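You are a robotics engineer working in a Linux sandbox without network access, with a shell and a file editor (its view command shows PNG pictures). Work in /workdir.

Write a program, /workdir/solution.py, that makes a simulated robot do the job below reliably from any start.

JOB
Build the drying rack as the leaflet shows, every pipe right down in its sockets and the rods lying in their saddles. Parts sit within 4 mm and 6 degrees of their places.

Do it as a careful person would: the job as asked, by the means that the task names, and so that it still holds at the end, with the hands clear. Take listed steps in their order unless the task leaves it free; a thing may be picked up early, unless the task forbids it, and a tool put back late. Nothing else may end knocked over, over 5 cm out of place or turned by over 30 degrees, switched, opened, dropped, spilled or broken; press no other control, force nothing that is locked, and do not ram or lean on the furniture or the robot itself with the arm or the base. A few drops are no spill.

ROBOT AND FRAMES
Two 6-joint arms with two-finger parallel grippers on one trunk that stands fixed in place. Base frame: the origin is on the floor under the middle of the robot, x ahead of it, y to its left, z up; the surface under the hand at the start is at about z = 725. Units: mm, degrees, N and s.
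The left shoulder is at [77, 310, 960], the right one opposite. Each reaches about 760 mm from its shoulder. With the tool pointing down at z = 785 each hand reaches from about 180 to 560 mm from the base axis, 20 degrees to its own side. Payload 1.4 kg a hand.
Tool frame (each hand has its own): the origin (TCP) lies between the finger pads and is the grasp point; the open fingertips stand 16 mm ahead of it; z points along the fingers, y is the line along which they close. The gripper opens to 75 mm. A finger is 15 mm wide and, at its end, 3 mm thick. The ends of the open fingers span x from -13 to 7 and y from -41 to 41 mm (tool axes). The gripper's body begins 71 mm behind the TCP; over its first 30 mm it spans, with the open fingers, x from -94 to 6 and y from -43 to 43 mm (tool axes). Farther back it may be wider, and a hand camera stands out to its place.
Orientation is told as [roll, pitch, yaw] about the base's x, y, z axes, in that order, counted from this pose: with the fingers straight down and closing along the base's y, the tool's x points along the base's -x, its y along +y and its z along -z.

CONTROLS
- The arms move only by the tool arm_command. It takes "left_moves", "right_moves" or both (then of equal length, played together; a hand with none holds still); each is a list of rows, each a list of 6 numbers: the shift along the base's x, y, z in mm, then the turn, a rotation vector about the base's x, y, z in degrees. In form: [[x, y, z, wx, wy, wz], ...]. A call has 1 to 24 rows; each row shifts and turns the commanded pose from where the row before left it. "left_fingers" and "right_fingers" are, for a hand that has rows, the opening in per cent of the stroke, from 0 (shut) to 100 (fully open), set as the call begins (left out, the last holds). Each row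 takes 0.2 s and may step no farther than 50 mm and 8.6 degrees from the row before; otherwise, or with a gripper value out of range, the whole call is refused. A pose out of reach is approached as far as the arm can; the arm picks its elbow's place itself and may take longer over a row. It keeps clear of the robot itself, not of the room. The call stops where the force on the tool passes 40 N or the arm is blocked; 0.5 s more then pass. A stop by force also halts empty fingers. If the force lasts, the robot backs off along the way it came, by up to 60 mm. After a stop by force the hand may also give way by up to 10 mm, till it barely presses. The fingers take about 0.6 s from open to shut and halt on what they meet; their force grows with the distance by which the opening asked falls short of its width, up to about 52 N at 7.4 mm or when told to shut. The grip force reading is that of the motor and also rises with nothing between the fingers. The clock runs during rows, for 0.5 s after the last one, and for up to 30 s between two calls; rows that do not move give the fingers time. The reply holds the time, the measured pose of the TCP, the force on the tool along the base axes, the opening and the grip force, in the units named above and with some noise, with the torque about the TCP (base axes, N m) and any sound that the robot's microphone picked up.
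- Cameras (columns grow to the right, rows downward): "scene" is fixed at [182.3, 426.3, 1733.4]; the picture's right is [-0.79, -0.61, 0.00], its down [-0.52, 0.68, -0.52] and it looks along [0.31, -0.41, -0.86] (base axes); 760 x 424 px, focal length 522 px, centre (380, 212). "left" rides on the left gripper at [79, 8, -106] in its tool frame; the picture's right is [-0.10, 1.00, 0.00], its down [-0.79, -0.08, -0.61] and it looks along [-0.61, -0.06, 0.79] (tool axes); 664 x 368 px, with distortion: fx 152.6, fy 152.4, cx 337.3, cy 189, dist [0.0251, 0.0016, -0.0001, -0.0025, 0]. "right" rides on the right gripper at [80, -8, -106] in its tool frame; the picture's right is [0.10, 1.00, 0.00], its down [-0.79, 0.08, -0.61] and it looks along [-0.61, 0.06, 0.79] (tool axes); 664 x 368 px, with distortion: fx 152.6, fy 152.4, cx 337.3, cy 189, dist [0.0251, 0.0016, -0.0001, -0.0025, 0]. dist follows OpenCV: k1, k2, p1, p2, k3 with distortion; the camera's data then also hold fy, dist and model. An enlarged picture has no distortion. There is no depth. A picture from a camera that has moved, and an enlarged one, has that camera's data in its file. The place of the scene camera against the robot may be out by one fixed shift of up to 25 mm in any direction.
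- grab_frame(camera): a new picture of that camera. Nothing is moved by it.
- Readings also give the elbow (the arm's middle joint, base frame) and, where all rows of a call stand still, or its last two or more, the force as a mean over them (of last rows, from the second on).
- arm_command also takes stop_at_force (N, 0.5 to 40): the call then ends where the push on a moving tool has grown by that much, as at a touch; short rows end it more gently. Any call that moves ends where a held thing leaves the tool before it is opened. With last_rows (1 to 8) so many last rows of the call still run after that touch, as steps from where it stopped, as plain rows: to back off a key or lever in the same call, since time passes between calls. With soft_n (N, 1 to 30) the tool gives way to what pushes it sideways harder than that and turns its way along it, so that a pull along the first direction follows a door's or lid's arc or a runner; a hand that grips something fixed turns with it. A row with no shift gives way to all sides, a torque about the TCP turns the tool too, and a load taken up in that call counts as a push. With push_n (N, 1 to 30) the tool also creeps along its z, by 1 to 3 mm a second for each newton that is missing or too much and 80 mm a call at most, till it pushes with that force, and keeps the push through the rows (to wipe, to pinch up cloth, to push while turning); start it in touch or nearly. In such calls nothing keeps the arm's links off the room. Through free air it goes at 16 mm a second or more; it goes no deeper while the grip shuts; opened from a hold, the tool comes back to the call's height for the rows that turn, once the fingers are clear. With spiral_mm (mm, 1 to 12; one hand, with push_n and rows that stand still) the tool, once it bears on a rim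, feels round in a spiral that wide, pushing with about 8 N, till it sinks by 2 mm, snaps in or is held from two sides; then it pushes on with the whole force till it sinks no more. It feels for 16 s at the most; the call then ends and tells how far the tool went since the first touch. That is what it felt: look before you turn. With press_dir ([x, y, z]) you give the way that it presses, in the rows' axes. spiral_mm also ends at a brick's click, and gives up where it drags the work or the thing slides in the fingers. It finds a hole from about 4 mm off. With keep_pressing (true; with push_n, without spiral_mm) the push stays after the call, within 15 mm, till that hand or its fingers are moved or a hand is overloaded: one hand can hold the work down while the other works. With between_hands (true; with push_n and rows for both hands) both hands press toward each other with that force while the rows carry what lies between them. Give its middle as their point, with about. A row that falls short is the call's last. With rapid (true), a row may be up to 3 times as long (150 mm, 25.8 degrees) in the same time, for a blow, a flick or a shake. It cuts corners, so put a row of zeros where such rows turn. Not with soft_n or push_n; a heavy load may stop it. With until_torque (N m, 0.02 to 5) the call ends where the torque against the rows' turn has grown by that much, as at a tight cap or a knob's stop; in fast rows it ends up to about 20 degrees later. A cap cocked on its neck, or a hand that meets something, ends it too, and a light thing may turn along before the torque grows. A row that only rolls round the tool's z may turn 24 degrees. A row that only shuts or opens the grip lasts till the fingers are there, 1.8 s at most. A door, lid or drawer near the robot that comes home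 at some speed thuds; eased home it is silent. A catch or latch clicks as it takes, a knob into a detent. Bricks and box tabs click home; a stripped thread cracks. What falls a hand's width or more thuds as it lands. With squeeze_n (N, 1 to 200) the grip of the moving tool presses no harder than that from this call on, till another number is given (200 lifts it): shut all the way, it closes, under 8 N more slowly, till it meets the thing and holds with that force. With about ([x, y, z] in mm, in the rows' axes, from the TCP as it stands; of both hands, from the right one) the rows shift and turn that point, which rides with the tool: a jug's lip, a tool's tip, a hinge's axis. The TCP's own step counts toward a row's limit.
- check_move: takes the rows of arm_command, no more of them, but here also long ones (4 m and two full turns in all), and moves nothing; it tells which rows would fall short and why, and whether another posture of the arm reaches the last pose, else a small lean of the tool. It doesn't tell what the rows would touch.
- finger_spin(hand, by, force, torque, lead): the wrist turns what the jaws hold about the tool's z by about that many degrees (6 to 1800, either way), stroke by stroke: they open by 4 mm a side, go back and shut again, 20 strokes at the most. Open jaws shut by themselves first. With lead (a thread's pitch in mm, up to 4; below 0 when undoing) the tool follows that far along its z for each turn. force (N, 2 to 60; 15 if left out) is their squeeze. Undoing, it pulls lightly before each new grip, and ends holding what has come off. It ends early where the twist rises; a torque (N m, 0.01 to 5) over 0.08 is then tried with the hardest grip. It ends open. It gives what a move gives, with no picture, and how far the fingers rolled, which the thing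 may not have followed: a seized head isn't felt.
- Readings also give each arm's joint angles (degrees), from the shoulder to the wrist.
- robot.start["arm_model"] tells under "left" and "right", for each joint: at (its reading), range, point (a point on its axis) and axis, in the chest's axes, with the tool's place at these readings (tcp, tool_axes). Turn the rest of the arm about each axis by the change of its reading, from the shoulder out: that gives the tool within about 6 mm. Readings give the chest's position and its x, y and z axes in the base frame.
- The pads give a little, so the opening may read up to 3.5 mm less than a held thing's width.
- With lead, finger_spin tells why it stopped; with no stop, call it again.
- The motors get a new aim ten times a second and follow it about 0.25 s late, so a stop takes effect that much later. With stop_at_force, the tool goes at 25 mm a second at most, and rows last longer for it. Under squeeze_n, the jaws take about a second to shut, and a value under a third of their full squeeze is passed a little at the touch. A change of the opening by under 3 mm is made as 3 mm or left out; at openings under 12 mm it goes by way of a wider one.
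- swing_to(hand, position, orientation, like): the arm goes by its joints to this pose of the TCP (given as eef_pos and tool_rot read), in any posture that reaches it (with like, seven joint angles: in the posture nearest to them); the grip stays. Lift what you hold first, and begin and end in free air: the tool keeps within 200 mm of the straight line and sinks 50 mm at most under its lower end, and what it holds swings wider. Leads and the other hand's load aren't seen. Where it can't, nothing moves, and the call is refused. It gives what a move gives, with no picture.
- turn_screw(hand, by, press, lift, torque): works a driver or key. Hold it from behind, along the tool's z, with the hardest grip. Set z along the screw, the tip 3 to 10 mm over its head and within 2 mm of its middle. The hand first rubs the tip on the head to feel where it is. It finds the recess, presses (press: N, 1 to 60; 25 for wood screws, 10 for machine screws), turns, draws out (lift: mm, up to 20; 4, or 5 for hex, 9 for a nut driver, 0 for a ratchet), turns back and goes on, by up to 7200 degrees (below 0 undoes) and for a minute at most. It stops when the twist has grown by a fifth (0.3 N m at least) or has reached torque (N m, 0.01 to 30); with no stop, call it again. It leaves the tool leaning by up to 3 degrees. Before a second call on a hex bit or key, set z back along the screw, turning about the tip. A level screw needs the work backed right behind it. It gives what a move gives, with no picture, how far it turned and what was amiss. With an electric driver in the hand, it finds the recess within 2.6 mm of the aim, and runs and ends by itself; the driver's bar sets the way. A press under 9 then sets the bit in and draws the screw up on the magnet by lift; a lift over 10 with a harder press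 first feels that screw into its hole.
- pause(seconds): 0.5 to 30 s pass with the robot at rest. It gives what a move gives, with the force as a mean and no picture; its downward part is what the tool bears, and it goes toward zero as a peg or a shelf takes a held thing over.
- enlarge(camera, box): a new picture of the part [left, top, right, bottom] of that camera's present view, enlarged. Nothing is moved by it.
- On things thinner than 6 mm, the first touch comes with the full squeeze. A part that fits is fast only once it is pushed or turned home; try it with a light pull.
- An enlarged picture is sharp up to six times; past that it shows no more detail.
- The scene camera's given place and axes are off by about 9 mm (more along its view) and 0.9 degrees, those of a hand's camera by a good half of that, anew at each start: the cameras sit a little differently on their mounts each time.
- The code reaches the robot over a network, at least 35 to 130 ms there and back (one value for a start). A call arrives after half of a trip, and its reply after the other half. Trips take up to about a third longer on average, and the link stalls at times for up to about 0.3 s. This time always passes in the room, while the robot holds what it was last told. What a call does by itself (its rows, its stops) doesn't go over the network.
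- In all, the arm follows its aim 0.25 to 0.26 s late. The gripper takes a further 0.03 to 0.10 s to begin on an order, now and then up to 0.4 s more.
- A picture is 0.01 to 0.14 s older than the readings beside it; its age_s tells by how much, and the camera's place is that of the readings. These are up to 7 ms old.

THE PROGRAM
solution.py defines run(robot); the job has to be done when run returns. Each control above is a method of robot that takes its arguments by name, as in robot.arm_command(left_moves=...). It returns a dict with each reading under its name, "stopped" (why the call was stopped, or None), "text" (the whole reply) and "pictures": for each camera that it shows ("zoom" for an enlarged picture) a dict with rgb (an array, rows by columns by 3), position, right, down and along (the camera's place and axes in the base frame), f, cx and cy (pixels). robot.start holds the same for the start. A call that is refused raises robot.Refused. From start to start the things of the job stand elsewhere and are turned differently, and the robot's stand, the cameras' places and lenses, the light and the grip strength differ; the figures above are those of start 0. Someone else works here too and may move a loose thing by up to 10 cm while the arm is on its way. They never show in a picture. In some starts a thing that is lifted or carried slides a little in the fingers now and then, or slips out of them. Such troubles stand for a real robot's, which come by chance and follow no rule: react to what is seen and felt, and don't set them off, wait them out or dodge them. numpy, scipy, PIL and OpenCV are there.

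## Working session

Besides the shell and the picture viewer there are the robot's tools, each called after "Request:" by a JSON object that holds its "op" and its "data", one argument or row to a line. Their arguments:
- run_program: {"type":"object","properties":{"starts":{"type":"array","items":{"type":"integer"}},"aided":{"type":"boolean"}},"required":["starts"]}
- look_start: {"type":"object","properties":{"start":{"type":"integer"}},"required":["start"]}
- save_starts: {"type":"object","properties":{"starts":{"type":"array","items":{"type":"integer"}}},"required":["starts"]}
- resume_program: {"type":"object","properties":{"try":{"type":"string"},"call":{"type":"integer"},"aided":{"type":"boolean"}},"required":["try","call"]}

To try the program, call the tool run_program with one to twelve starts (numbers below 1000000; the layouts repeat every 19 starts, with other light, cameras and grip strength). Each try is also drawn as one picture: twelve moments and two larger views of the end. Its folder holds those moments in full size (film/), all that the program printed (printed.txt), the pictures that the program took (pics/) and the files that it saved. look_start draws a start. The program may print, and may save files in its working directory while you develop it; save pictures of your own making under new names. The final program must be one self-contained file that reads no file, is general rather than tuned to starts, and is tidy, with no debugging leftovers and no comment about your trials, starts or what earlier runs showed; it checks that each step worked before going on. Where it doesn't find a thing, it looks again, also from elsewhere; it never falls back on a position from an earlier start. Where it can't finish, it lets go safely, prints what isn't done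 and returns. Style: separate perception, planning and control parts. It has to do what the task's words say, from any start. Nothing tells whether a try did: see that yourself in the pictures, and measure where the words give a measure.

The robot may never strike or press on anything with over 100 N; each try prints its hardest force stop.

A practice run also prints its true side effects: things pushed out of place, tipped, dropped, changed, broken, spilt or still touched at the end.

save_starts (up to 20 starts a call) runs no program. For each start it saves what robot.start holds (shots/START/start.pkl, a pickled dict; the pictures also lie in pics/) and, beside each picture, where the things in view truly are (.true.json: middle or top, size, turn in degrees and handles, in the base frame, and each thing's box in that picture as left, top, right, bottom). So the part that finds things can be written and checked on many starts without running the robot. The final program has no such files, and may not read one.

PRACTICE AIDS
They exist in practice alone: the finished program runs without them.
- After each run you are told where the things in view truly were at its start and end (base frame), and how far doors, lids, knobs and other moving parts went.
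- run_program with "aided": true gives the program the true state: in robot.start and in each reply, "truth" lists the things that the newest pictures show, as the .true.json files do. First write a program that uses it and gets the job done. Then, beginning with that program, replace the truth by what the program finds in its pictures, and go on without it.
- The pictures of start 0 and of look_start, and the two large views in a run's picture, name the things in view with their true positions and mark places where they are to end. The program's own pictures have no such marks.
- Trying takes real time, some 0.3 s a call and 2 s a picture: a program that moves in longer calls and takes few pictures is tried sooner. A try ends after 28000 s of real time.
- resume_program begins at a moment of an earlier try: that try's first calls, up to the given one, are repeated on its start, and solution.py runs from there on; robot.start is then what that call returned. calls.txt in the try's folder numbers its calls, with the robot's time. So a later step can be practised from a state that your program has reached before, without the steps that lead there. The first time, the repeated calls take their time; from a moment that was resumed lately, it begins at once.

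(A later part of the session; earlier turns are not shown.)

Request:
{"op": "run_program", "data": {
  "starts": [266,267,268,272,273,274,275,278,279,280,281,297]
}}

```text
start 266: the program ran to its end; ended at 1364 s after 762 calls; force stops 0; side effects: none; picture: runs/031_start266/film.png
truly, at the start (base frame, mm): drying rack base middle [531.0, -54.0, 745.0], turned -154.0 degrees; long pipe middle [588.0, 212.0, 794.0], turned -92.0 degrees; long pipe middle [587.0, 156.0, 794.0], turned -92.0 degrees; long pipe middle [648.0, 210.0, 794.0], turned -92.0 degrees; long pipe middle [647.0, 154.0, 794.0], turned -92.0 degrees; tee rail middle [524.0, 314.0, 750.0], turned 100.0 degrees; drying rod middle [494.0, -259.0, 748.0], turned 1.0 degrees; tee rail middle [539.0, 436.0, 750.0], turned 57.0 degrees; drying rod middle [495.0, -299.0, 748.0], turned 1.0 degrees; short pipe middle [469.0, 215.0, 779.0], turned -92.0 degrees; short pipe middle [467.0, 159.0, 779.0], turned -92.0 degrees; short pipe middle [528.0, 214.0, 779.0], turned -92.0 degrees; short pipe middle [527.0, 158.0, 779.0], turned -92.0 degrees; elbow rail middle [441.0, -449.0, 750.0], turned -88.0 degrees; drying rod middle [496.0, -339.0, 748.0], turned 1.0 degrees; elbow rail middle [551.0, -555.0, 750.0], turned 113.0 degrees
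truly, at the end (base frame, mm): drying rack base middle [531.0, -54.0, 745.0], turned -154.0 degrees; long pipe middle [603.0, 71.0, 802.0], turned -93.0 degrees; long pipe middle [673.0, -73.0, 802.0], turned -123.0 degrees; long pipe middle [458.0, -179.0, 802.0], turned -124.0 degrees; long pipe middle [388.0, -35.0, 802.0], turned 176.0 degrees; tee rail middle [423.0, -107.0, 865.0], turned 26.0 degrees; drying rod middle [547.0, -90.0, 972.0], turned 26.0 degrees; tee rail middle [638.0, -1.0, 865.0], turned 26.0 degrees; drying rod middle [515.0, -17.0, 972.0], turned 26.0 degrees; short pipe middle [602.0, 71.0, 906.0], turned 176.0 degrees; short pipe middle [673.0, -72.0, 906.0], turned -154.0 degrees; short pipe middle [388.0, -35.0, 907.0], turned 174.0 degrees; short pipe middle [458.0, -179.0, 907.0], turned 178.0 degrees; elbow rail middle [638.0, -1.0, 954.0], turned 26.0 degrees; drying rod middle [511.0, -19.0, 883.0], turned 26.0 degrees; elbow rail middle [423.0, -106.0, 954.0], turned -154.0 degrees
[762] The rack is built.

start 267: the program ran to its end; ended at 1341 s after 820 calls; force stops 0; side effects: rack short rod0 is still touched; picture: runs/031_start267/film.png
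truly, at the start (base frame, mm): drying rack base middle [507.0, 4.0, 745.0], turned -90.0 degrees; long pipe middle [449.0, 260.0, 794.0], turned -95.0 degrees; long pipe middle [445.0, 204.0, 794.0], turned -95.0 degrees; long pipe middle [509.0, 255.0, 794.0], turned -95.0 degrees; long pipe middle [504.0, 199.0, 794.0], turned -95.0 degrees; tee rail middle [337.0, 331.0, 750.0], turned -94.0 degrees; drying rod middle [381.0, -207.0, 748.0], turned 0.0 degrees; tee rail middle [329.0, 476.0, 750.0], turned -107.0 degrees; drying rod middle [381.0, -247.0, 748.0], turned 0.0 degrees; short pipe middle [330.0, 270.0, 779.0], turned -95.0 degrees; short pipe middle [325.0, 214.0, 779.0], turned -95.0 degrees; short pipe middle [389.0, 265.0, 779.0], turned -95.0 degrees; short pipe middle [385.0, 209.0, 779.0], turned -95.0 degrees; elbow rail middle [496.0, -502.0, 750.0], turned -85.0 degrees; drying rod middle [381.0, -287.0, 748.0], turned 0.0 degrees; elbow rail middle [465.0, -406.0, 750.0], turned -105.0 degrees
truly, at the end (base frame, mm): drying rack base middle [507.0, 4.0, 745.0], turned -90.0 degrees; long pipe middle [429.0, -117.0, 803.0], turned -70.0 degrees; long pipe middle [589.0, -116.0, 803.0], turned 172.0 degrees; long pipe middle [427.0, 124.0, 803.0], turned 61.0 degrees; long pipe middle [587.0, 125.0, 803.0], turned -150.0 degrees; tee rail middle [508.0, 125.0, 865.0], turned -90.0 degrees; drying rod middle [548.0, 2.0, 883.0], turned 90.0 degrees; tee rail middle [509.0, -117.0, 865.0], turned -89.0 degrees; drying rod middle [468.0, 1.0, 883.0], turned 91.0 degrees; short pipe middle [429.0, 125.0, 907.0], turned 150.0 degrees; short pipe middle [430.0, -119.0, 907.0], turned -37.0 degrees; short pipe middle [589.0, 125.0, 907.0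], turned -30.0 degrees; short pipe middle [590.0, -117.0, 907.0], turned -145.0 degrees; elbow rail middle [510.0, -119.0, 954.0], turned -89.0 degrees; drying rod middle [470.0, 9.0, 978.0], turned 90.0 degrees; elbow rail middle [509.0, 126.0, 954.0], turned -90.0 degrees
[521] Trouble: the elbow rail did not go in.
[564] Trouble: the elbow rail did not go in.
raise KeyError('cap')
                                                                                          ^^^^^^^^^^^^^^^^^^^^^
KeyError: 'cap'

start 268: the program ran to its end; ended at 1154 s after 710 calls; force stops 0; side effects: none; picture: runs/031_start268/film.png
truly, at the start (base frame, mm): drying rack base middle [471.0, 25.0, 745.0], turned -3.0 degrees; long pipe middle [521.0, 297.0, 794.0], turned -73.0 degrees; long pipe middle [537.0, 243.0, 794.0], turned -73.0 degrees; long pipe middle [578.0, 315.0, 794.0], turned -73.0 degrees; long pipe middle [595.0, 261.0, 794.0], turned -73.0 degrees; tee rail middle [440.0, 412.0, 750.0], turned -86.0 degrees; drying rod middle [474.0, -141.0, 748.0], turned 3.0 degrees; tee rail middle [434.0, 533.0, 750.0], turned -123.0 degrees; drying rod middle [476.0, -181.0, 748.0], turned 3.0 degrees; short pipe middle [406.0, 261.0, 779.0], turned -73.0 degrees; short pipe middle [423.0, 208.0, 779.0], turned -73.0 degrees; short pipe middle [463.0, 279.0, 779.0], turned -73.0 degrees; short pipe middle [480.0, 225.0, 779.0], turned -73.0 degrees; elbow rail middle [438.0, -325.0, 750.0], turned -93.0 degrees; drying rod middle [478.0, -221.0, 748.0], turned 3.0 degrees; elbow rail middle [528.0, -407.0, 750.0], turned -95.0 degrees
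truly, at the end (base frame, mm): drying rack base middle [471.0, 25.0, 745.0], turned -3.0 degrees; long pipe middle [587.0, -61.0, 802.0], turned -53.0 degrees; long pipe middle [348.0, -48.0, 802.0], turned 66.0 degrees; long pipe middle [596.0, 99.0, 802.0], turned -71.0 degrees; long pipe middle [356.0, 112.0, 802.0], turned 168.0 degrees; tee rail middle [352.0, 32.0, 865.0], turned 177.0 degrees; drying rod middle [476.0, 65.0, 883.0], turned -3.0 degrees; tee rail middle [591.0, 19.0, 865.0], turned 177.0 degrees; drying rod middle [468.0, -14.0, 972.0], turned -4.0 degrees; short pipe middle [356.0, 112.0, 906.0], turned 167.0 degrees; short pipe middle [347.0, -47.0, 906.0], turned 57.0 degrees; short pipe middle [587.0, -62.0, 906.0], turned -33.0 degrees; short pipe middle [596.0, 98.0, 906.0], turned -3.0 degrees; elbow rail middle [591.0, 18.0, 954.0], turned -3.0 degrees; drying rod middle [472.0, 66.0, 972.0], turned -4.0 degrees; elbow rail middle [352.0, 33.0, 954.0], turned -3.0 degrees
[544] Trouble: the elbow rail did not go in.
[710] The rack is built.

start 272: the program ran to its end; ended at 1081 s after 668 calls; force stops 0; side effects: none; picture: runs/031_start272/film.png
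truly, at the start (base frame, mm): drying rack base middle [569.0, 196.0, 745.0], turned -4.0 degrees; long pipe middle [535.0, 413.0, 794.0], turned -90.0 degrees; long pipe middle [535.0, 357.0, 794.0], turned -90.0 degrees; long pipe middle [595.0, 412.0, 794.0], turned -90.0 degrees; long pipe middle [595.0, 356.0, 794.0], turned -90.0 degrees; tee rail middle [555.0, 480.0, 750.0], turned -82.0 degrees; drying rod middle [411.0, 0.0, 748.0], turned -4.0 degrees; tee rail middle [531.0, 561.0, 750.0], turned -89.0 degrees; drying rod middle [409.0, -40.0, 748.0], turned -4.0 degrees; short pipe middle [415.0, 413.0, 779.0], turned -90.0 degrees; short pipe middle [415.0, 357.0, 779.0], turned -90.0 degrees; short pipe middle [475.0, 413.0, 779.0], turned -90.0 degrees; short pipe middle [475.0, 357.0, 779.0], turned -90.0 degrees; elbow rail middle [444.0, -254.0, 750.0], turned -75.0 degrees; drying rod middle [406.0, -80.0, 748.0], turned -4.0 degrees; elbow rail middle [525.0, -391.0, 750.0], turned -112.0 degrees
truly, at the end (base frame, mm): drying rack base middle [569.0, 196.0, 745.0], turned -4.0 degrees; long pipe middle [683.0, 108.0, 802.0], turned -94.0 degrees; long pipe middle [444.0, 125.0, 802.0], turned 86.0 degrees; long pipe middle [694.0, 267.0, 802.0], turned -64.0 degrees; long pipe middle [455.0, 284.0, 802.0], turned -174.0 degrees; tee rail middle [449.0, 204.0, 865.0], turned 176.0 degrees; drying rod middle [574.0, 236.0, 883.0], turned -4.0 degrees; tee rail middle [688.0, 188.0, 865.0], turned 176.0 degrees; drying rod middle [567.0, 156.0, 883.0], turned -4.0 degrees; short pipe middle [682.0, 108.0, 906.0], turned -34.0 degrees; short pipe middle [443.0, 125.0, 906.0], turned -160.0 degrees; short pipe middle [694.0, 267.0, 906.0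], turned -56.0 degrees; short pipe middle [455.0, 284.0, 906.0], turned -35.0 degrees; elbow rail middle [449.0, 204.0, 954.0], turned -4.0 degrees; drying rod middle [572.0, 235.0, 972.0], turned -4.0 degrees; elbow rail middle [688.0, 187.0, 954.0], turned -4.0 degrees
[668] The rack is built.

start 273: the program ran to its end; ended at 1171 s after 699 calls; force stops 0; side effects: none; picture: runs/031_start273/film.png
truly, at the start (base frame, mm): drying rack base middle [436.0, 97.0, 745.0], turned -85.0 degrees; long pipe middle [508.0, 373.0, 794.0], turned -90.0 degrees; long pipe middle [509.0, 317.0, 794.0], turned -90.0 degrees; long pipe middle [568.0, 374.0, 794.0], turned -90.0 degrees; long pipe middle [569.0, 318.0, 794.0], turned -90.0 degrees; tee rail middle [386.0, 453.0, 750.0], turned -86.0 degrees; drying rod middle [441.0, -117.0, 748.0], turned -7.0 degrees; tee rail middle [447.0, 551.0, 750.0], turned 71.0 degrees; drying rod middle [436.0, -156.0, 748.0], turned -7.0 degrees; short pipe middle [388.0, 372.0, 779.0], turned -90.0 degrees; short pipe middle [389.0, 316.0, 779.0], turned -90.0 degrees; short pipe middle [448.0, 373.0, 779.0], turned -90.0 degrees; short pipe middle [449.0, 317.0, 779.0], turned -90.0 degrees; elbow rail middle [370.0, -330.0, 750.0], turned -87.0 degrees; drying rod middle [431.0, -196.0, 748.0], turned -7.0 degrees; elbow rail middle [409.0, -422.0, 750.0], turned 109.0 degrees
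truly, at the end (base frame, mm): drying rack base middle [436.0, 97.0, 745.0], turned -85.0 degrees; long pipe middle [506.0, 224.0, 802.0], turned 65.0 degrees; long pipe middle [527.0, -16.0, 802.0], turned -164.0 degrees; long pipe middle [346.0, 210.0, 802.0], turned -25.0 degrees; long pipe middle [367.0, -29.0, 802.0], turned 146.0 degrees; tee rail middle [426.0, 217.0, 865.0], turned -85.0 degrees; drying rod middle [477.0, 99.0, 883.0], turned -85.0 degrees; tee rail middle [447.0, -23.0, 865.0], turned 95.0 degrees; drying rod middle [398.0, 94.0, 972.0], turned 95.0 degrees; short pipe middle [368.0, -29.0, 907.0], turned -123.0 degrees; short pipe middle [347.0, 211.0, 906.0], turned 125.0 degrees; short pipe middle [527.0, -15.0, 906.0], turned -55.0 degrees; short pipe middle [507.0, 224.0, 906.0], turned 10.0 degrees; elbow rail middle [448.0, -22.0, 954.0], turned -85.0 degrees; drying rod middle [397.0, 93.0, 883.0], turned 95.0 degrees; elbow rail middle [427.0, 217.0, 954.0], turned 95.0 degrees
[211] Trouble: the tee rail is not where it should be.
[699] The rack is built.

start 274: the program ran to its end; ended at 1276 s after 789 calls; force stops 0; side effects: none; picture: runs/031_start274/film.png
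truly, at the start (base frame, mm): drying rack base middle [450.0, 103.0, 745.0], turned -88.0 degrees; long pipe middle [475.0, 363.0, 794.0], turned -87.0 degrees; long pipe middle [477.0, 307.0, 794.0], turned -87.0 degrees; long pipe middle [535.0, 366.0, 794.0], turned -87.0 degrees; long pipe middle [537.0, 310.0, 794.0], turned -87.0 degrees; tee rail middle [629.0, 189.0, 750.0], turned -9.0 degrees; drying rod middle [530.0, -87.0, 748.0], turned 3.0 degrees; tee rail middle [416.0, 475.0, 750.0], turned 104.0 degrees; drying rod middle [532.0, -127.0, 748.0], turned 3.0 degrees; short pipe middle [355.0, 358.0, 779.0], turned -87.0 degrees; short pipe middle [357.0, 302.0, 779.0], turned -87.0 degrees; short pipe middle [415.0, 361.0, 779.0], turned -87.0 degrees; short pipe middle [417.0, 305.0, 779.0], turned -87.0 degrees; elbow rail middle [566.0, -311.0, 750.0], turned 107.0 degrees; drying rod middle [535.0, -167.0, 748.0], turned 3.0 degrees; elbow rail middle [348.0, -335.0, 750.0], turned -32.0 degrees
truly, at the end (base frame, mm): drying rack base middle [450.0, 103.0, 745.0], turned -88.0 degrees; long pipe middle [527.0, 225.0, 803.0], turned 62.0 degrees; long pipe middle [534.0, -14.0, 803.0], turned 151.0 degrees; long pipe middle [367.0, 221.0, 803.0], turned 142.0 degrees; long pipe middle [374.0, -19.0, 803.0], turned -158.0 degrees; tee rail middle [447.0, 223.0, 865.0], turned -89.0 degrees; drying rod middle [411.0, 103.0, 972.0], turned 91.0 degrees; tee rail middle [454.0, -17.0, 865.0], turned 92.0 degrees; drying rod middle [491.0, 105.0, 972.0], turned 91.0 degrees; short pipe middle [374.0, -19.0, 907.0], turned -56.0 degrees; short pipe middle [368.0, 221.0, 907.0], turned 151.0 degrees; short pipe middle [534.0, -15.0, 907.0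], turned -59.0 degrees; short pipe middle [528.0, 225.0, 907.0], turned -37.0 degrees; elbow rail middle [448.0, 224.0, 954.0], turned 91.0 degrees; drying rod middle [491.0, 105.0, 883.0], turned 91.0 degrees; elbow rail middle [454.0, -16.0, 954.0], turned -89.0 degrees
[739] Trouble: the rod does not sit right.
[789] The rack is built.

start 275: the program ran to its end; ended at 1529 s after 900 calls; force stops 0; side effects: none; picture: runs/031_start275/film.png
truly, at the start (base frame, mm): drying rack base middle [483.0, 98.0, 745.0], turned -80.0 degrees; long pipe middle [480.0, 388.0, 794.0], turned -88.0 degrees; long pipe middle [482.0, 332.0, 794.0], turned -88.0 degrees; long pipe middle [540.0, 390.0, 794.0], turned -88.0 degrees; long pipe middle [542.0, 334.0, 794.0], turned -88.0 degrees; tee rail middle [258.0, 374.0, 750.0], turned 9.0 degrees; drying rod middle [480.0, -102.0, 748.0], turned 0.0 degrees; tee rail middle [472.0, 465.0, 750.0], turned 83.0 degrees; drying rod middle [480.0, -142.0, 748.0], turned 0.0 degrees; short pipe middle [360.0, 383.0, 779.0], turned -88.0 degrees; short pipe middle [362.0, 327.0, 779.0], turned -88.0 degrees; short pipe middle [420.0, 386.0, 779.0], turned -88.0 degrees; short pipe middle [422.0, 330.0, 779.0], turned -88.0 degrees; elbow rail middle [471.0, -312.0, 750.0], turned 63.0 degrees; drying rod middle [480.0, -182.0, 748.0], turned 0.0 degrees; elbow rail middle [485.0, -433.0, 750.0], turned -75.0 degrees
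truly, at the end (base frame, mm): drying rack base middle [483.0, 98.0, 745.0], turned -80.0 degrees; long pipe middle [541.0, 230.0, 803.0], turned 47.0 degrees; long pipe middle [583.0, -7.0, 802.0], turned 170.0 degrees; long pipe middle [425.0, -35.0, 802.0], turned -110.0 degrees; long pipe middle [383.0, 202.0, 803.0], turned -140.0 degrees; tee rail middle [462.0, 216.0, 865.0], turned -80.0 degrees; drying rod middle [443.0, 92.0, 972.0], turned 100.0 degrees; tee rail middle [504.0, -21.0, 865.0], turned 100.0 degrees; drying rod middle [523.0, 107.0, 972.0], turned 100.0 degrees; short pipe middle [426.0, -34.0, 906.0], turned -50.0 degrees; short pipe middle [383.0, 202.0, 907.0], turned -50.0 degrees; short pipe middle [583.0, -7.0, 906.0], turned -50.0 degrees; short pipe middle [541.0, 230.0, 907.0], turned -20.0 degrees; elbow rail middle [505.0, -20.0, 954.0], turned 100.0 degrees; drying rod middle [444.0, 91.0, 883.0], turned 100.0 degrees; elbow rail middle [462.0, 216.0, 954.0], turned -80.0 degrees
[143] Trouble: the hand did not get round the long pipe.
[590] Trouble: the elbow rail did not go in.
[686] Trouble: the elbow rail did not go in.
[900] The rack is built.

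start 278: the program ran to its end; ended at 1622 s after 786 calls; force stops 0; side effects: none; picture: runs/031_start278/film.png
truly, at the start (base frame, mm): drying rack base middle [523.0, -102.0, 745.0], turned -100.0 degrees; long pipe middle [589.0, 168.0, 794.0], turned -91.0 degrees; long pipe middle [588.0, 112.0, 794.0], turned -91.0 degrees; long pipe middle [649.0, 167.0, 794.0], turned -91.0 degrees; long pipe middle [648.0, 111.0, 794.0], turned -91.0 degrees; tee rail middle [674.0, 224.0, 750.0], turned 90.0 degrees; drying rod middle [558.0, -305.0, 748.0], turned -2.0 degrees; tee rail middle [558.0, 387.0, 750.0], turned -16.0 degrees; drying rod middle [556.0, -345.0, 748.0], turned -2.0 degrees; short pipe middle [470.0, 171.0, 779.0], turned -91.0 degrees; short pipe middle [468.0, 115.0, 779.0], turned -91.0 degrees; short pipe middle [529.0, 170.0, 779.0], turned -91.0 degrees; short pipe middle [528.0, 114.0, 779.0], turned -91.0 degrees; elbow rail middle [564.0, -482.0, 750.0], turned -92.0 degrees; drying rod middle [555.0, -385.0, 748.0], turned -2.0 degrees; elbow rail middle [535.0, -621.0, 750.0], turned -63.0 degrees
truly, at the end (base frame, mm): drying rack base middle [523.0, -102.0, 745.0], turned -100.0 degrees; long pipe middle [623.0, 2.0, 802.0], turned -100.0 degrees; long pipe middle [582.0, -234.0, 802.0], turned -160.0 degrees; long pipe middle [424.0, -206.0, 802.0], turned -130.0 degrees; long pipe middle [465.0, 30.0, 802.0], turned -160.0 degrees; tee rail middle [543.0, 16.0, 865.0], turned 80.0 degrees; drying rod middle [563.0, -107.0, 883.0], turned 80.0 degrees; tee rail middle [503.0, -220.0, 865.0], turned -100.0 degrees; drying rod middle [485.0, -93.0, 883.0], turned 80.0 degrees; short pipe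 middle [622.0, 2.0, 907.0], turned -100.0 degrees; short pipe middle [582.0, -234.0, 906.0], turned -111.0 degrees; short pipe middle [465.0, 30.0, 907.0], turned -168.0 degrees; short pipe middle [425.0, -206.0, 906.0], turned -31.0 degrees; elbow rail middle [544.0, 16.0, 954.0], turned -100.0 degrees; drying rod middle [555.0, -385.0, 748.0], turned -2.0 degrees; elbow rail middle [535.0, -621.0, 750.0], turned -63.0 degrees
[600] Trouble: the short pipe does not sit right.
raise KeyError('cap')
                                                                                          ^^^^^^^^^^^^^^^^^^^^^
KeyError: 'cap'

start 279: the program ran to its end; ended at 1138 s after 710 calls; force stops 0; side effects: none; picture: runs/031_start279/film.png
truly, at the start (base frame, mm): drying rack base middle [450.0, 127.0, 745.0], turned 4.0 degrees; long pipe middle [491.0, 364.0, 794.0], turned -90.0 degrees; long pipe middle [491.0, 308.0, 794.0], turned -90.0 degrees; long pipe middle [551.0, 363.0, 794.0], turned -90.0 degrees; long pipe middle [551.0, 307.0, 794.0], turned -90.0 degrees; tee rail middle [480.0, 440.0, 750.0], turned 81.0 degrees; drying rod middle [504.0, -100.0, 748.0], turned 8.0 degrees; tee rail middle [504.0, 546.0, 750.0], turned 92.0 degrees; drying rod middle [510.0, -140.0, 748.0], turned 8.0 degrees; short pipe middle [371.0, 364.0, 779.0], turned -90.0 degrees; short pipe middle [371.0, 308.0, 779.0], turned -90.0 degrees; short pipe middle [431.0, 364.0, 779.0], turned -90.0 degrees; short pipe middle [431.0, 308.0, 779.0], turned -90.0 degrees; elbow rail middle [437.0, -422.0, 750.0], turned 93.0 degrees; drying rod middle [515.0, -179.0, 748.0], turned 8.0 degrees; elbow rail middle [477.0, -368.0, 750.0], turned -93.0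 degrees
truly, at the end (base frame, mm): drying rack base middle [450.0, 127.0, 745.0], turned 4.0 degrees; long pipe middle [564.0, 215.0, 802.0], turned -116.0 degrees; long pipe middle [576.0, 56.0, 802.0], turned -155.0 degrees; long pipe middle [324.0, 198.0, 803.0], turned -44.0 degrees; long pipe middle [336.0, 39.0, 803.0], turned -66.0 degrees; tee rail middle [330.0, 119.0, 865.0], turned 4.0 degrees; drying rod middle [453.0, 87.0, 883.0], turned 4.0 degrees; tee rail middle [570.0, 135.0, 865.0], turned 4.0 degrees; drying rod middle [444.0, 166.0, 972.0], turned 4.0 degrees; short pipe middle [336.0, 39.0, 907.0], turned -57.0 degrees; short pipe middle [324.0, 199.0, 907.0], turned -85.0 degrees; short pipe middle [564.0, 215.0, 906.0], turned 174.0 degrees; short pipe middle [575.0, 55.0, 906.0], turned -36.0 degrees; elbow rail middle [330.0, 120.0, 954.0], turned -176.0 degrees; drying rod middle [446.0, 167.0, 883.0], turned 4.0 degrees; elbow rail middle [570.0, 135.0, 954.0], turned 4.0 degrees
[79] Trouble: the long pipe is not where it should be.
[710] The rack is built.

start 280: the program ran to its end; ended at 1103 s after 648 calls; force stops 0; side effects: none; picture: runs/031_start280/film.png
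truly, at the start (base frame, mm): drying rack base middle [374.0, 30.0, 745.0], turned -16.0 degrees; long pipe middle [390.0, 318.0, 794.0], turned -74.0 degrees; long pipe middle [406.0, 264.0, 794.0], turned -74.0 degrees; long pipe middle [448.0, 335.0, 794.0], turned -74.0 degrees; long pipe middle [463.0, 281.0, 794.0], turned -74.0 degrees; tee rail middle [316.0, 541.0, 750.0], turned -76.0 degrees; drying rod middle [359.0, -154.0, 748.0], turned -1.0 degrees; tee rail middle [274.0, 447.0, 750.0], turned 81.0 degrees; drying rod middle [359.0, -194.0, 748.0], turned -1.0 degrees; short pipe middle [275.0, 284.0, 779.0], turned -74.0 degrees; short pipe middle [291.0, 230.0, 779.0], turned -74.0 degrees; short pipe middle [332.0, 301.0, 779.0], turned -74.0 degrees; short pipe middle [348.0, 247.0, 779.0], turned -74.0 degrees; elbow rail middle [332.0, -351.0, 750.0], turned -90.0 degrees; drying rod middle [358.0, -234.0, 748.0], turned -1.0 degrees; elbow rail middle [424.0, -447.0, 750.0], turned 55.0 degrees
truly, at the end (base frame, mm): drying rack base middle [374.0, 30.0, 745.0], turned -16.0 degrees; long pipe middle [236.0, -12.0, 802.0], turned 33.0 degrees; long pipe middle [281.0, 141.0, 802.0], turned 164.0 degrees; long pipe middle [512.0, 73.0, 802.0], turned -137.0 degrees; long pipe middle [467.0, -80.0, 802.0], turned -174.0 degrees; tee rail middle [490.0, -4.0, 865.0], turned -17.0 degrees; drying rod middle [385.0, 69.0, 883.0], turned -16.0 degrees; tee rail middle [259.0, 65.0, 865.0], turned -16.0 degrees; drying rod middle [362.0, -7.0, 883.0], turned -16.0 degrees; short pipe middle [281.0, 142.0, 906.0], turned -26.0 degrees; short pipe middle [236.0, -12.0, 906.0], turned -26.0 degrees; short pipe middle [512.0, 73.0, 906.0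], turned -174.0 degrees; short pipe middle [466.0, -80.0, 906.0], turned -26.0 degrees; elbow rail middle [258.0, 65.0, 954.0], turned -16.0 degrees; drying rod middle [386.0, 70.0, 972.0], turned -16.0 degrees; elbow rail middle [489.0, -3.0, 954.0], turned 163.0 degrees
[648] The rack is built.

start 281: the program ran to its end; ended at 1230 s after 718 calls; force stops 0; side effects: none; picture: runs/031_start281/film.png
truly, at the start (base frame, mm): drying rack base middle [351.0, 105.0, 745.0], turned -9.0 degrees; long pipe middle [402.0, 360.0, 794.0], turned -85.0 degrees; long pipe middle [406.0, 305.0, 794.0], turned -85.0 degrees; long pipe middle [462.0, 365.0, 794.0], turned -85.0 degrees; long pipe middle [466.0, 309.0, 794.0], turned -85.0 degrees; tee rail middle [366.0, 425.0, 750.0], turned -89.0 degrees; drying rod middle [314.0, -98.0, 748.0], turned 2.0 degrees; tee rail middle [413.0, 573.0, 750.0], turned 180.0 degrees; drying rod middle [316.0, -138.0, 748.0], turned 2.0 degrees; short pipe middle [282.0, 351.0, 779.0], turned -85.0 degrees; short pipe middle [287.0, 295.0, 779.0], turned -85.0 degrees; short pipe middle [342.0, 356.0, 779.0], turned -85.0 degrees; short pipe middle [347.0, 300.0, 779.0], turned -85.0 degrees; elbow rail middle [328.0, -277.0, 750.0], turned -88.0 degrees; drying rod middle [317.0, -178.0, 748.0], turned 2.0 degrees; elbow rail middle [390.0, -368.0, 750.0], turned 109.0 degrees
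truly, at the end (base frame, mm): drying rack base middle [351.0, 105.0, 745.0], turned -9.0 degrees; long pipe middle [245.0, 202.0, 802.0], turned 151.0 degrees; long pipe middle [220.0, 44.0, 802.0], turned -168.0 degrees; long pipe middle [457.0, 7.0, 802.0], turned 21.0 degrees; long pipe middle [482.0, 165.0, 802.0], turned 132.0 degrees; tee rail middle [232.0, 124.0, 865.0], turned 171.0 degrees; drying rod middle [357.0, 144.0, 883.0], turned -9.0 degrees; tee rail middle [470.0, 86.0, 865.0], turned -9.0 degrees; drying rod middle [346.0, 65.0, 883.0], turned -9.0 degrees; short pipe middle [220.0, 45.0, 906.0], turned -72.0 degrees; short pipe middle [245.0, 203.0, 906.0], turned -150.0 degrees; short pipe middle [482.0, 165.0, 906.0], turned -9.0 degrees; short pipe middle [458.0, 8.0, 906.0], turned 21.0 degrees; elbow rail middle [470.0, 87.0, 954.0], turned -9.0 degrees; drying rod middle [356.0, 146.0, 972.0], turned -9.0 degrees; elbow rail middle [232.0, 124.0, 954.0], turned 171.0 degrees
[506] Trouble: the elbow rail did not go in.
[718] The rack is built.

start 297: the program ran to its end; ended at 1654 s after 803 calls; force stops 0; side effects: none; picture: runs/031_start297/film.png
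truly, at the start (base frame, mm): drying rack base middle [523.0, -102.0, 745.0], turned -100.0 degrees; long pipe middle [590.0, 168.0, 794.0], turned -91.0 degrees; long pipe middle [588.0, 112.0, 794.0], turned -91.0 degrees; long pipe middle [649.0, 167.0, 794.0], turned -91.0 degrees; long pipe middle [648.0, 111.0, 794.0], turned -91.0 degrees; tee rail middle [674.0, 224.0, 750.0], turned 90.0 degrees; drying rod middle [558.0, -305.0, 748.0], turned -2.0 degrees; tee rail middle [558.0, 387.0, 750.0], turned -16.0 degrees; drying rod middle [556.0, -345.0, 748.0], turned -2.0 degrees; short pipe middle [470.0, 171.0, 779.0], turned -91.0 degrees; short pipe middle [468.0, 115.0, 779.0], turned -91.0 degrees; short pipe middle [530.0, 169.0, 779.0], turned -91.0 degrees; short pipe middle [528.0, 113.0, 779.0], turned -91.0 degrees; elbow rail middle [564.0, -482.0, 750.0], turned -92.0 degrees; drying rod middle [555.0, -385.0, 748.0], turned -2.0 degrees; elbow rail middle [534.0, -621.0, 750.0], turned -63.0 degrees
truly, at the end (base frame, mm): drying rack base middle [523.0, -102.0, 745.0], turned -100.0 degrees; long pipe middle [623.0, 2.0, 802.0], turned -100.0 degrees; long pipe middle [582.0, -234.0, 802.0], turned -159.0 degrees; long pipe middle [424.0, -206.0, 802.0], turned -142.0 degrees; long pipe middle [466.0, 30.0, 802.0], turned -168.0 degrees; tee rail middle [545.0, 16.0, 865.0], turned 80.0 degrees; drying rod middle [564.0, -107.0, 883.0], turned 80.0 degrees; tee rail middle [503.0, -220.0, 865.0], turned -100.0 degrees; drying rod middle [486.0, -92.0, 883.0], turned 80.0 degrees; short pipe middle [624.0, 2.0, 906.0], turned -130.0 degrees; short pipe middle [582.0, -234.0, 906.0], turned -131.0 degrees; short pipe middle [466.0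, 30.0, 906.0], turned -169.0 degrees; short pipe middle [424.0, -207.0, 906.0], turned -18.0 degrees; elbow rail middle [545.0, 17.0, 954.0], turned -100.0 degrees; drying rod middle [555.0, -385.0, 748.0], turned -2.0 degrees; elbow rail middle [534.0, -621.0, 750.0], turned -63.0 degrees
[721] Trouble: a joint could not be seen.
raise KeyError('cap')
                                                                                          ^^^^^^^^^^^^^^^^^^^^^
KeyError: 'cap'
```

```bash
cd /workdir; for s in 266 267 268 272 273 274 275 278 279 280 281 297; do echo $s $(tail -1 runs/031_start$s/log.txt); done; for s in 278 297; do echo == $s; grep -E "PICK|INSERT|SETDOWN|RECOVER|PRINT|  -> |SOUND|SEARCH|CONFIRM\?|SURVEYED" runs/031_start$s/log.txt | cut -c1-150; done
```

```text
266 [762 1364s] END cpu 180 MB 298 real 2500
267 [820 1340s] END cpu 144 MB 299 real 2750
268 [710 1154s] END cpu 125 MB 299 real 2277
272 [668 1081s] END cpu 128 MB 300 real 2104
273 [699 1171s] END cpu 141 MB 316 real 2253
274 [789 1276s] END cpu 158 MB 296 real 2426
275 [900 1529s] END cpu 178 MB 320 real 2710
278 [786 1622s] END cpu 374 MB 338 real 2753
279 [710 1138s] END cpu 140 MB 318 real 2104
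280 [648 1103s] END cpu 134 MB 296 real 2140
281 [718 1230s] END cpu 147 MB 299 real 2367
297 [803 1654s] END cpu 365 MB 334 real 2752
== 278
[56 154s] SURVEYED [('base', 18, 526, -102, 725), ('block', 1, 562, 141, 725), ('long pipe#9', 6, 591, 113, 795), ('long pipe#10', 5, 592, 169, 794), 
[56 154s] SEARCH elbow rail [ 526.  -101.6  725. ]
[63 188s] CONFIRM? elbow rail#24 [ 358.3 -553.2  752.1] [0.2 1.  0. ]
[96 332s] CONFIRM? elbow rail#24 [342.3 683.9 754.7] [-0.  1. -0.]
[102 347s] CONFIRM? elbow rail#24 [228.5  71.6 753.5] [ 0.2 -1.   0.1]
[107 367s] PICK right long pipe#9 [590.7 112.9 795. ] lean 50 grip [16.5  0.  17.4] 
[122 399s] INSERT right long pipe [-120.   -80.    77.5] [ 584.9 -233.1  802.5]
[137 420s]   -> True [  0.6   0.4 -19.2] [-0.5, -1.3, 0.8]
[140 424s] PICK left long pipe#10 [591.6 169.1 794.7] lean 50 grip [-3.  0.  1.] 
[154 452s] INSERT left long pipe [120.  -80.   77.5] [625.5   3.3 802.5]
[169 473s]   -> True [  0.3  -0.1 -18.6] [-1.3, 0.6, 2.0]
[172 478s] PICK left long pipe#12 [652.2 167.7 794.6] lean 40 grip [-3. -0.  1.] 
[183 496s] INSERT left long pipe [-120.    80.    77.5] [ 427.  -206.1  802.5]
[203 527s]   -> True [ -0.4  -0.6 -18.1] [-1.0, 1.4, 2.4]
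[206 532s] PICK left long pipe#11 [651.4 111.3 794.7] lean 40 grip [13.4  0.  20.5] 
[219 554s] INSERT left long pipe [120.   80.   77.5] [467.9  30.3 802.5]
[234 576s]   -> True [ -0.1  -0.  -19.2] [-0.5, 0.5, 0.2]
[243 593s] PICK left tee rail#18 [561.  388.3 746.3] lean 30 grip [-3.  0.  1.] 
[258 618s] INSERT left tee rail [120.   0. 137.] [546.2  16.8 862. ]
[278 649s]   -> True [  0.3  -0.1 -19.2   1.1  -0.4 -19.5] [0.4, 0.0, 1.1]
[288 672s] PICK right tee rail#18 [546.8  16.5 862.5] lean 32 grip [-3. -0.  1.] seated
[307 704s] INSERT right tee rail [-120.    0.  137.] [ 505.5 -219.7  862. ]
[329 735s]   -> True [  0.2   0.7 -19.3   0.5   0.4 -19.8] [0.5, 0.1, 2.1]
[339 756s] PICK left tee rail#19 [675.4 225.2 746.9] lean 40 grip [-3.  0.  1.] 
[350 776s] INSERT left tee rail [120.   0. 137.] [546.2  16.8 862. ]
[368 803s]   -> True [  1.4  -1.3 -17.6   1.4  -0.8 -19.3] [-0.5, -0.5, 0.9]
[371 808s] PICK right rod#23 [ 560.9 -304.6  749.3] lean 10 grip [-3.  0.  8.] 
[386 838s] INSERT right rod [  0. -40. 158.] [ 565.1 -108.3  883. ]
[411 882s]   -> False [ -0.4   0.    2.2   1.   -3.5 -14. ] [-0.5, 0.3, 2.7]
[432 912s]   -> False [ -1.4   1.4   2.9   0.3  -3.2 -12.4] [-1.5, 0.1, 1.9]
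[457 950s]   -> False [ -1.2   3.8   3.3   0.7  -3.1 -12. ] [-1.0, 1.3, 3.0]
[475 975s]   -> True [  1.7  -2.8 -10.    2.9  -4.1 -11.3] [-1.1, 0.0, 0.7]
[483 986s] PICK right rod#22 [ 559.1 -344.8  749.5] lean 10 grip [-3.  0.  8.] 
[497 1010s] INSERT right rod [  0.  40. 158.] [486.2 -94.7 883. ]
[514 1036s]   -> True [ -0.7  -1.8 -10.9  -0.2  -2.7 -12.9] [-0.5, 0.2, 1.6]
[522 1048s] PICK right short pipe#13 [470.  115.1 779.8] lean 30 grip [-3.  0.  1.] 
[533 1067s] INSERT right short pipe [-120.   -80.   181.5] [ 584.  -233.3  906.5]
[551 1094s]   -> True [ -0.3   0.3 -18.3] [-2.0, -0.9, 1.2]
[554 1099s] PICK right short pipe#14 [471.5 171.2 779.7] lean 50 grip [-11.   -0.   -5.7] 
[566 1122s] INSERT right short pipe [120.  -80.  181.5] [625.    3.3 906.5]
[592 1162s]   -> True [  3.1   1.5 -12.8] [-0.6, -0.1, 1.4]
[600 1176s] PRINT Trouble: the short pipe does not sit right.
[600 1176s] RECOVER Failed('the short pipe does not sit right')   File "solution.py", line 2407, in build     self.fit(arm, step)     ~~~~~~~~^^^^^^^^
[604 1180s] PICK left short pipe#14 [627.8   7.7 906.2] lean 50 grip [-3. -0.  1.] 
[625 1223s] INSERT left short pipe [120.  -80.  181.5] [625.    3.2 906.5]
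[642 1247s]   -> True [ -0.6  -0.6 -19.5] [0.6, -0.6, 0.3]
[645 1252s] PICK right short pipe#15 [530.3 114.  779.7] lean 40 grip [3.7 0.  9. ] 
[660 1289s] INSERT right short pipe [-120.    80.   181.5] [ 426.5 -206.1  906.5]
[677 1314s]   -> True [ -0.2  -0.  -19.9] [-0.1, 0.1, 1.6]
[680 1319s] PICK left short pipe#16 [531.6 170.1 779.3] lean 20 grip [-3. -0.  1.] 
[695 1348s] INSERT left short pipe [120.   80.  181.5] [467.2  30.5 906.5]
[711 1373s]   -> True [  0.5  -0.7 -19.7] [0.4, 0.5, 1.5]
[719 1388s] PICK right elbow rail#20 [ 567.5 -482.4  748.1] lean 50 grip [-3.  0.  1.] 
[733 1418s] INSERT right elbow rail [120.   0. 226.] [546.1  16.9 951. ]
[756 1455s]   -> True [ -1.5   0.5 -16.6  -1.7   0.2 -16.7] [0.8, 0.3, 1.1]
[759 1459s] SEARCH elbow rail [ 525.6 -101.4  725. ]
[764 1490s] CONFIRM? elbow rail#24 [ 515.7 -264.8  756.6] [ 1.  -0.2 -0. ]
== 297
[54 148s] SURVEYED [('base', 17, 526, -102, 725), ('block', 4, 562, 141, 725), ('long pipe#9', 7, 591, 112, 795), ('long pipe#10', 6, 593, 168, 795), 
[54 148s] SEARCH short pipe [ 526. -102.  725.]
[56 153s] CONFIRM? short pipe#18 [470.6 113.2 780.4] [-0. -0.  1.]
[61 171s] SEARCH elbow rail [ 526. -102.  725.]
[66 185s] CONFIRM? elbow rail#24 [343.1  64.7 748.3] [0. 1. 0.]
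[112 395s] PICK right long pipe#9 [589.4 112.1 794.8] lean 50 grip [16.5 -0.  17.4] 
[127 429s] INSERT right long pipe [-120.   -80.    77.5] [ 582.6 -233.9  802.5]
[144 453s]   -> True [  0.9   0.3 -19.2] [-0.7, 0.0, 2.1]
[147 457s] PICK left long pipe#10 [590.5 168.3 794.7] lean 50 grip [16.5 -0.  17.4] 
[161 485s] INSERT left long pipe [120.  -80.   77.5] [623.8   2.5 802.5]
[181 513s]   -> True [  1.1  -0.8 -19. ] [-2.0, 0.5, 3.7]
[184 517s] PICK left long pipe#12 [649.8 167.4 794.6] lean 40 grip [-3. -0.  1.] 
[198 540s] INSERT left long pipe [-120.    80.    77.5] [ 424.9 -206.3  802.5]
[217 567s]   -> True [  0.3  -0.2 -18.4] [-1.0, 0.1, 2.1]
[220 572s] PICK left long pipe#11 [650.  110.6 795. ] lean 40 grip [13.4  0.  20.5] 
[234 595s] INSERT left long pipe [120.   80.   77.5] [466.3  30.  802.5]
[247 614s]   -> True [  0.2   0.1 -18.9] [-0.2, 0.7, 2.3]
[256 631s] PICK left tee rail#22 [559.7 387.5 746.6] lean 30 grip [-3.  0.  1.] 
[268 652s] INSERT left tee rail [120.   0. 137.] [544.8  16.3 862. ]
[285 677s]   -> True [  0.1  -1.  -19.3   0.7  -0.3 -19.4] [0.0, -0.4, 1.2]
[295 701s] PICK right tee rail#22 [545.5  15.9 862.5] lean 32 grip [-3.  0.  1.] seated
[315 733s] INSERT right tee rail [-120.    0.  137.] [ 503.6 -220.2  862. ]
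[332 755s]   -> True [  1.3   0.9 -19.5   1.6   0.3 -20. ] [0.1, 0.6, 1.7]
[342 777s] PICK left tee rail#23 [674.7 224.3 746.9] lean 40 grip [-3.  0.  1.] 
[354 797s] INSERT left tee rail [120.   0. 137.] [544.9  16.3 862. ]
[387 844s]   -> True [  0.6  -0.4 -16.6   0.7  -0.7 -19.7] [-0.1, 0.9, 1.8]
[390 849s] PICK right rod#17 [ 558.9 -305.4  749.5] lean 10 grip [-3.  0.  8.] 
[405 880s] INSERT right rod [  0. -40. 158.] [ 563.5 -108.9  883. ]
[426 911s]   -> True [  0.6   0.3 -11.3   1.1   0.4 -10.1] [-1.3, -0.4, 1.8]
[429 915s] PICK right rod#21 [ 557.1 -345.2  749.5] lean 10 grip [-3. -0.  8.] 
[441 936s] INSERT right rod [  0.  40. 158.] [484.6 -95.2 883. ]
[462 969s]   -> False [ -1.5  -2.3   3.8   1.1  -3.6 -14.3] [-0.3, 0.8, 3.7]
[491 1011s]   -> False [ -1.3   0.6   4.3   0.2  -2.6 -13.8] [0.6, 0.0, 3.5]
[520 1053s]   -> False [ -0.9   5.1   4.5   1.1   3.  -14. ] [0.0, 0.3, 2.1]
[541 1080s]   -> True [ -2.5  -7.1  -9.3  -0.9  -5.2 -12.9] [-0.8, -0.4, 3.2]
[549 1092s] PICK right short pipe#18 [469.  114.4 780.2] lean 30 grip [-3. -0.  1.] 
[560 1111s] INSERT right short pipe [-120.   -80.   181.5] [ 582.1 -234.   906.5]
[585 1146s]   -> True [  0.3  -0.5 -18.5] [-1.5, 0.8, 1.7]
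[588 1151s] PICK right short pipe#14 [468.6 171.6 779.7] lean 50 grip [-3.  0.  1.] 
[600 1173s] INSERT right short pipe [120.  -80.  181.5] [623.6   2.4 906.5]
[618 1197s]   -> True [  1.5   0.5 -19.7] [-0.6, -1.1, 0.8]
[621 1202s] PICK right short pipe#15 [529.1 113.4 779.8] lean 40 grip [-3.  0.  1.] 
[636 1228s] INSERT right short pipe [-120.    80.   181.5] [ 424.7 -206.4  906.5]
[652 1252s]   -> True [  0.3   1.  -20. ] [-0.3, 0.2, 1.0]
[655 1257s] PICK left short pipe#16 [531.  169.2 779.8] lean 20 grip [-3.  0.  1.] 
[670 1287s] INSERT left short pipe [120.   80.  181.5] [465.9  30.1 906.5]
[690 1317s]   -> True [  0.3  -0.4 -19.8] [-0.5, 0.2, 0.9]
[698 1332s] PICK right elbow rail#19 [ 564.6 -482.5  748.4] lean 41 grip [-3. -0.  1.] 
[713 1362s] INSERT right elbow rail [120.   0. 226.] [544.8  16.3 951. ]
[721 1379s] PRINT Trouble: a joint could not be seen.
[721 1379s] RECOVER Failed('a joint could not be seen')   File "solution.py", line 2315, in fit     seat = worker.insert(arm, place, found[1]).seat() 
[735 1409s] INSERT right elbow rail [120.   0. 226.] [544.8  16.4 951. ]
[760 1452s]   -> True [  0.9   2.1 -16.4   1.6   0.5 -18. ] [-1.0, 0.1, 0.4]
[763 1457s] SEARCH elbow rail [ 524.2 -101.8  725. ]
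[769 1484s] CONFIRM? elbow rail#24 [426.6 -71.  778.5] [-0.2 -1.   0. ]
[774 1514s] CONFIRM? elbow rail#24 [633.  -90.3 771.8] [-0.2 -1.   0. ]
```

```bash
cd /workdir; cat tmp/dig.sh; for s in 267 268 275 281; do echo == $s; grep -E "INSERT.*elbow|PICK.*elbow|SETDOWN|PRINT|SOUND|CHECKP" runs/031_start$s/log.txt | cut -c1-150; done
```

```text
#!/bin/bash
# dig.sh RUN from to : log without fits/pulses
awk -v a=${2:-0} -v b=${3:-99999} '{n=substr($1,2)+0} n>=a&&n<=b' /workdir/runs/$1/log.txt | grep -vE "${4:-^\[[0-9]+ [0-9]+s\]    v[0-9]+ [lrs] |pulse|felt|trim|dipped|pressed}" | sed -E 's/ +/ /g' | cut -c1-${W:-170}
== 267
[154 269s] CHECKPIPES
[203 353s] CHECKPIPES
[468 765s] CHECKPIPES
[473 777s] PICK right elbow rail#19 [ 467.5 -405.7  747. ] lean 51 grip [-3. -0.  1.] 
[485 800s] INSERT right elbow rail [120.   0. 226.] [507.2 124.7 950.8]
[521 854s] PRINT Trouble: the elbow rail did not go in.
[528 870s] CHECKPIPES
[533 879s] INSERT right elbow rail [120.   0. 226.] [507.5 124.9 950.6]
[564 933s] PRINT Trouble: the elbow rail did not go in.
[570 947s] CHECKPIPES
[575 956s] INSERT right elbow rail [-120.    0.  226.] [ 509.9 -115.   950.8]
[597 992s] CHECKPIPES
[603 1007s] PICK left elbow rail#19 [ 510.8 -116.1  951.1] lean 41 grip [-3. -0.  1.] seated
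[627 1045s] INSERT left elbow rail [120.   0. 226.] [507.6 125.  950.6]
[653 1079s] CHECKPIPES
[658 1094s] PICK right elbow rail#17 [ 499.1 -501.6  747. ] lean 30 grip [-3.  0.  1.] 
[670 1114s] INSERT right elbow rail [-120.    0.  226.] [ 510.  -115.   950.7]
== 268
[159 274s] CHECKPIPES
[197 332s] CHECKPIPES
[490 784s] CHECKPIPES
[495 796s] PICK right elbow rail#19 [ 439.2 -324.8  747.7] lean 41 grip [-3.  0.  8.] 
[510 823s] INSERT right elbow rail [-120.    0.  226.] [592.3  18.9 951. ]
[544 874s] PRINT Trouble: the elbow rail did not go in.
[552 890s] CHECKPIPES
[557 899s] INSERT right elbow rail [-120.    0.  226.] [592.5  19.2 951. ]
[583 940s] CHECKPIPES
[591 959s] PICK right elbow rail#22 [ 530.9 -406.2  747. ] lean 20 grip [-3. -0.  1.] 
[605 987s] INSERT right elbow rail [120.   0. 226.] [352.7  32.1 951. ]
[710 1154s] PRINT The rack is built.
== 275
[143 264s] PRINT Trouble: the hand did not get round the long pipe.
[178 318s] CHECKPIPES
[220 391s] CHECKPIPES
[492 817s] CHECKPIPES
[498 834s] PICK right elbow rail#22 [ 487.4 -434.4  747.1] lean 30 grip [-3. -0.  1.] 
[512 856s] INSERT right elbow rail [-120.    0.  226.] [504.8 -19.6 951. ]
[539 896s] CHECKPIPES
[545 912s] PICK left elbow rail#22 [505.5 -19.9 951.7] lean 35 grip [-3. -0.  1.] seated
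[564 942s] INSERT left elbow rail [120.   0. 226.] [461.7 216.3 951. ]
[590 981s] PRINT Trouble: the elbow rail did not go in.
[596 994s] CHECKPIPES
[601 1002s] INSERT left elbow rail [120.   0. 226.] [461.7 216.3 951. ]
[636 1056s] CHECKPIPES
[642 1069s] PICK right elbow rail#19 [ 473.3 -312.6  747. ] lean 30 grip [-3. -0.  1.] 
[656 1091s] INSERT right elbow rail [-120.    0.  226.] [504.7 -19.9 951. ]
[686 1138s] PRINT Trouble: the elbow rail did not go in.
[691 1149s] SETDOWN
[699 1178s] CHECKPIPES
[705 1189s] PICK right elbow rail#19 [ 480.  -355.4  747. ] lean 40 grip [-3.  0.  1.] 
[718 1212s] INSERT right elbow rail [-120.    0.  226.] [504.8 -20.  951. ]
[719 1214s] PRINT Trouble: stopped in row 5 (right hand): the held thing left the tool; the commanded pose is now the measured one.
[734 1250s] CHECKPIPES
[740 1267s] PICK right elbow rail#19 [ 520.7 -324.3  738.6] lean 30 grip [-3. -0.  8.] 
[754 1291s] INSERT right elbow rail [-120.    0.  226.] [504.8 -19.9 951. ]
[900 1529s] PRINT The rack is built.
== 281
[167 321s] CHECKPIPES
[210 398s] CHECKPIPES
[445 773s] CHECKPIPES
[450 786s] PICK right elbow rail#17 [ 393.5 -367.9  746.8] lean 40 grip [-3. -0.  1.] 
[464 811s] INSERT right elbow rail [-120.    0.  226.] [469.7  87.5 951. ]
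[506 880s] PRINT Trouble: the elbow rail did not go in.
[512 892s] CHECKPIPES
[517 902s] INSERT right elbow rail [-120.    0.  226.] [469.7  87.9 951. ]
[548 950s] CHECKPIPES
[556 968s] PICK left elbow rail#17 [470.8  89.6 951.5] lean 14 grip [-3. -0.  1.] seated
[576 1001s] INSERT left elbow rail [120.   0. 226.] [232.5 124.  951. ]
[597 1028s] CHECKPIPES
[603 1038s] PICK right elbow rail#21 [ 330.8 -277.2  747.2] lean 35 grip [-3. -0.  8.] 
[615 1061s] INSERT right elbow rail [-120.    0.  226.] [469.6  88.  951. ]
[718 1230s] PRINT The rack is built.
```

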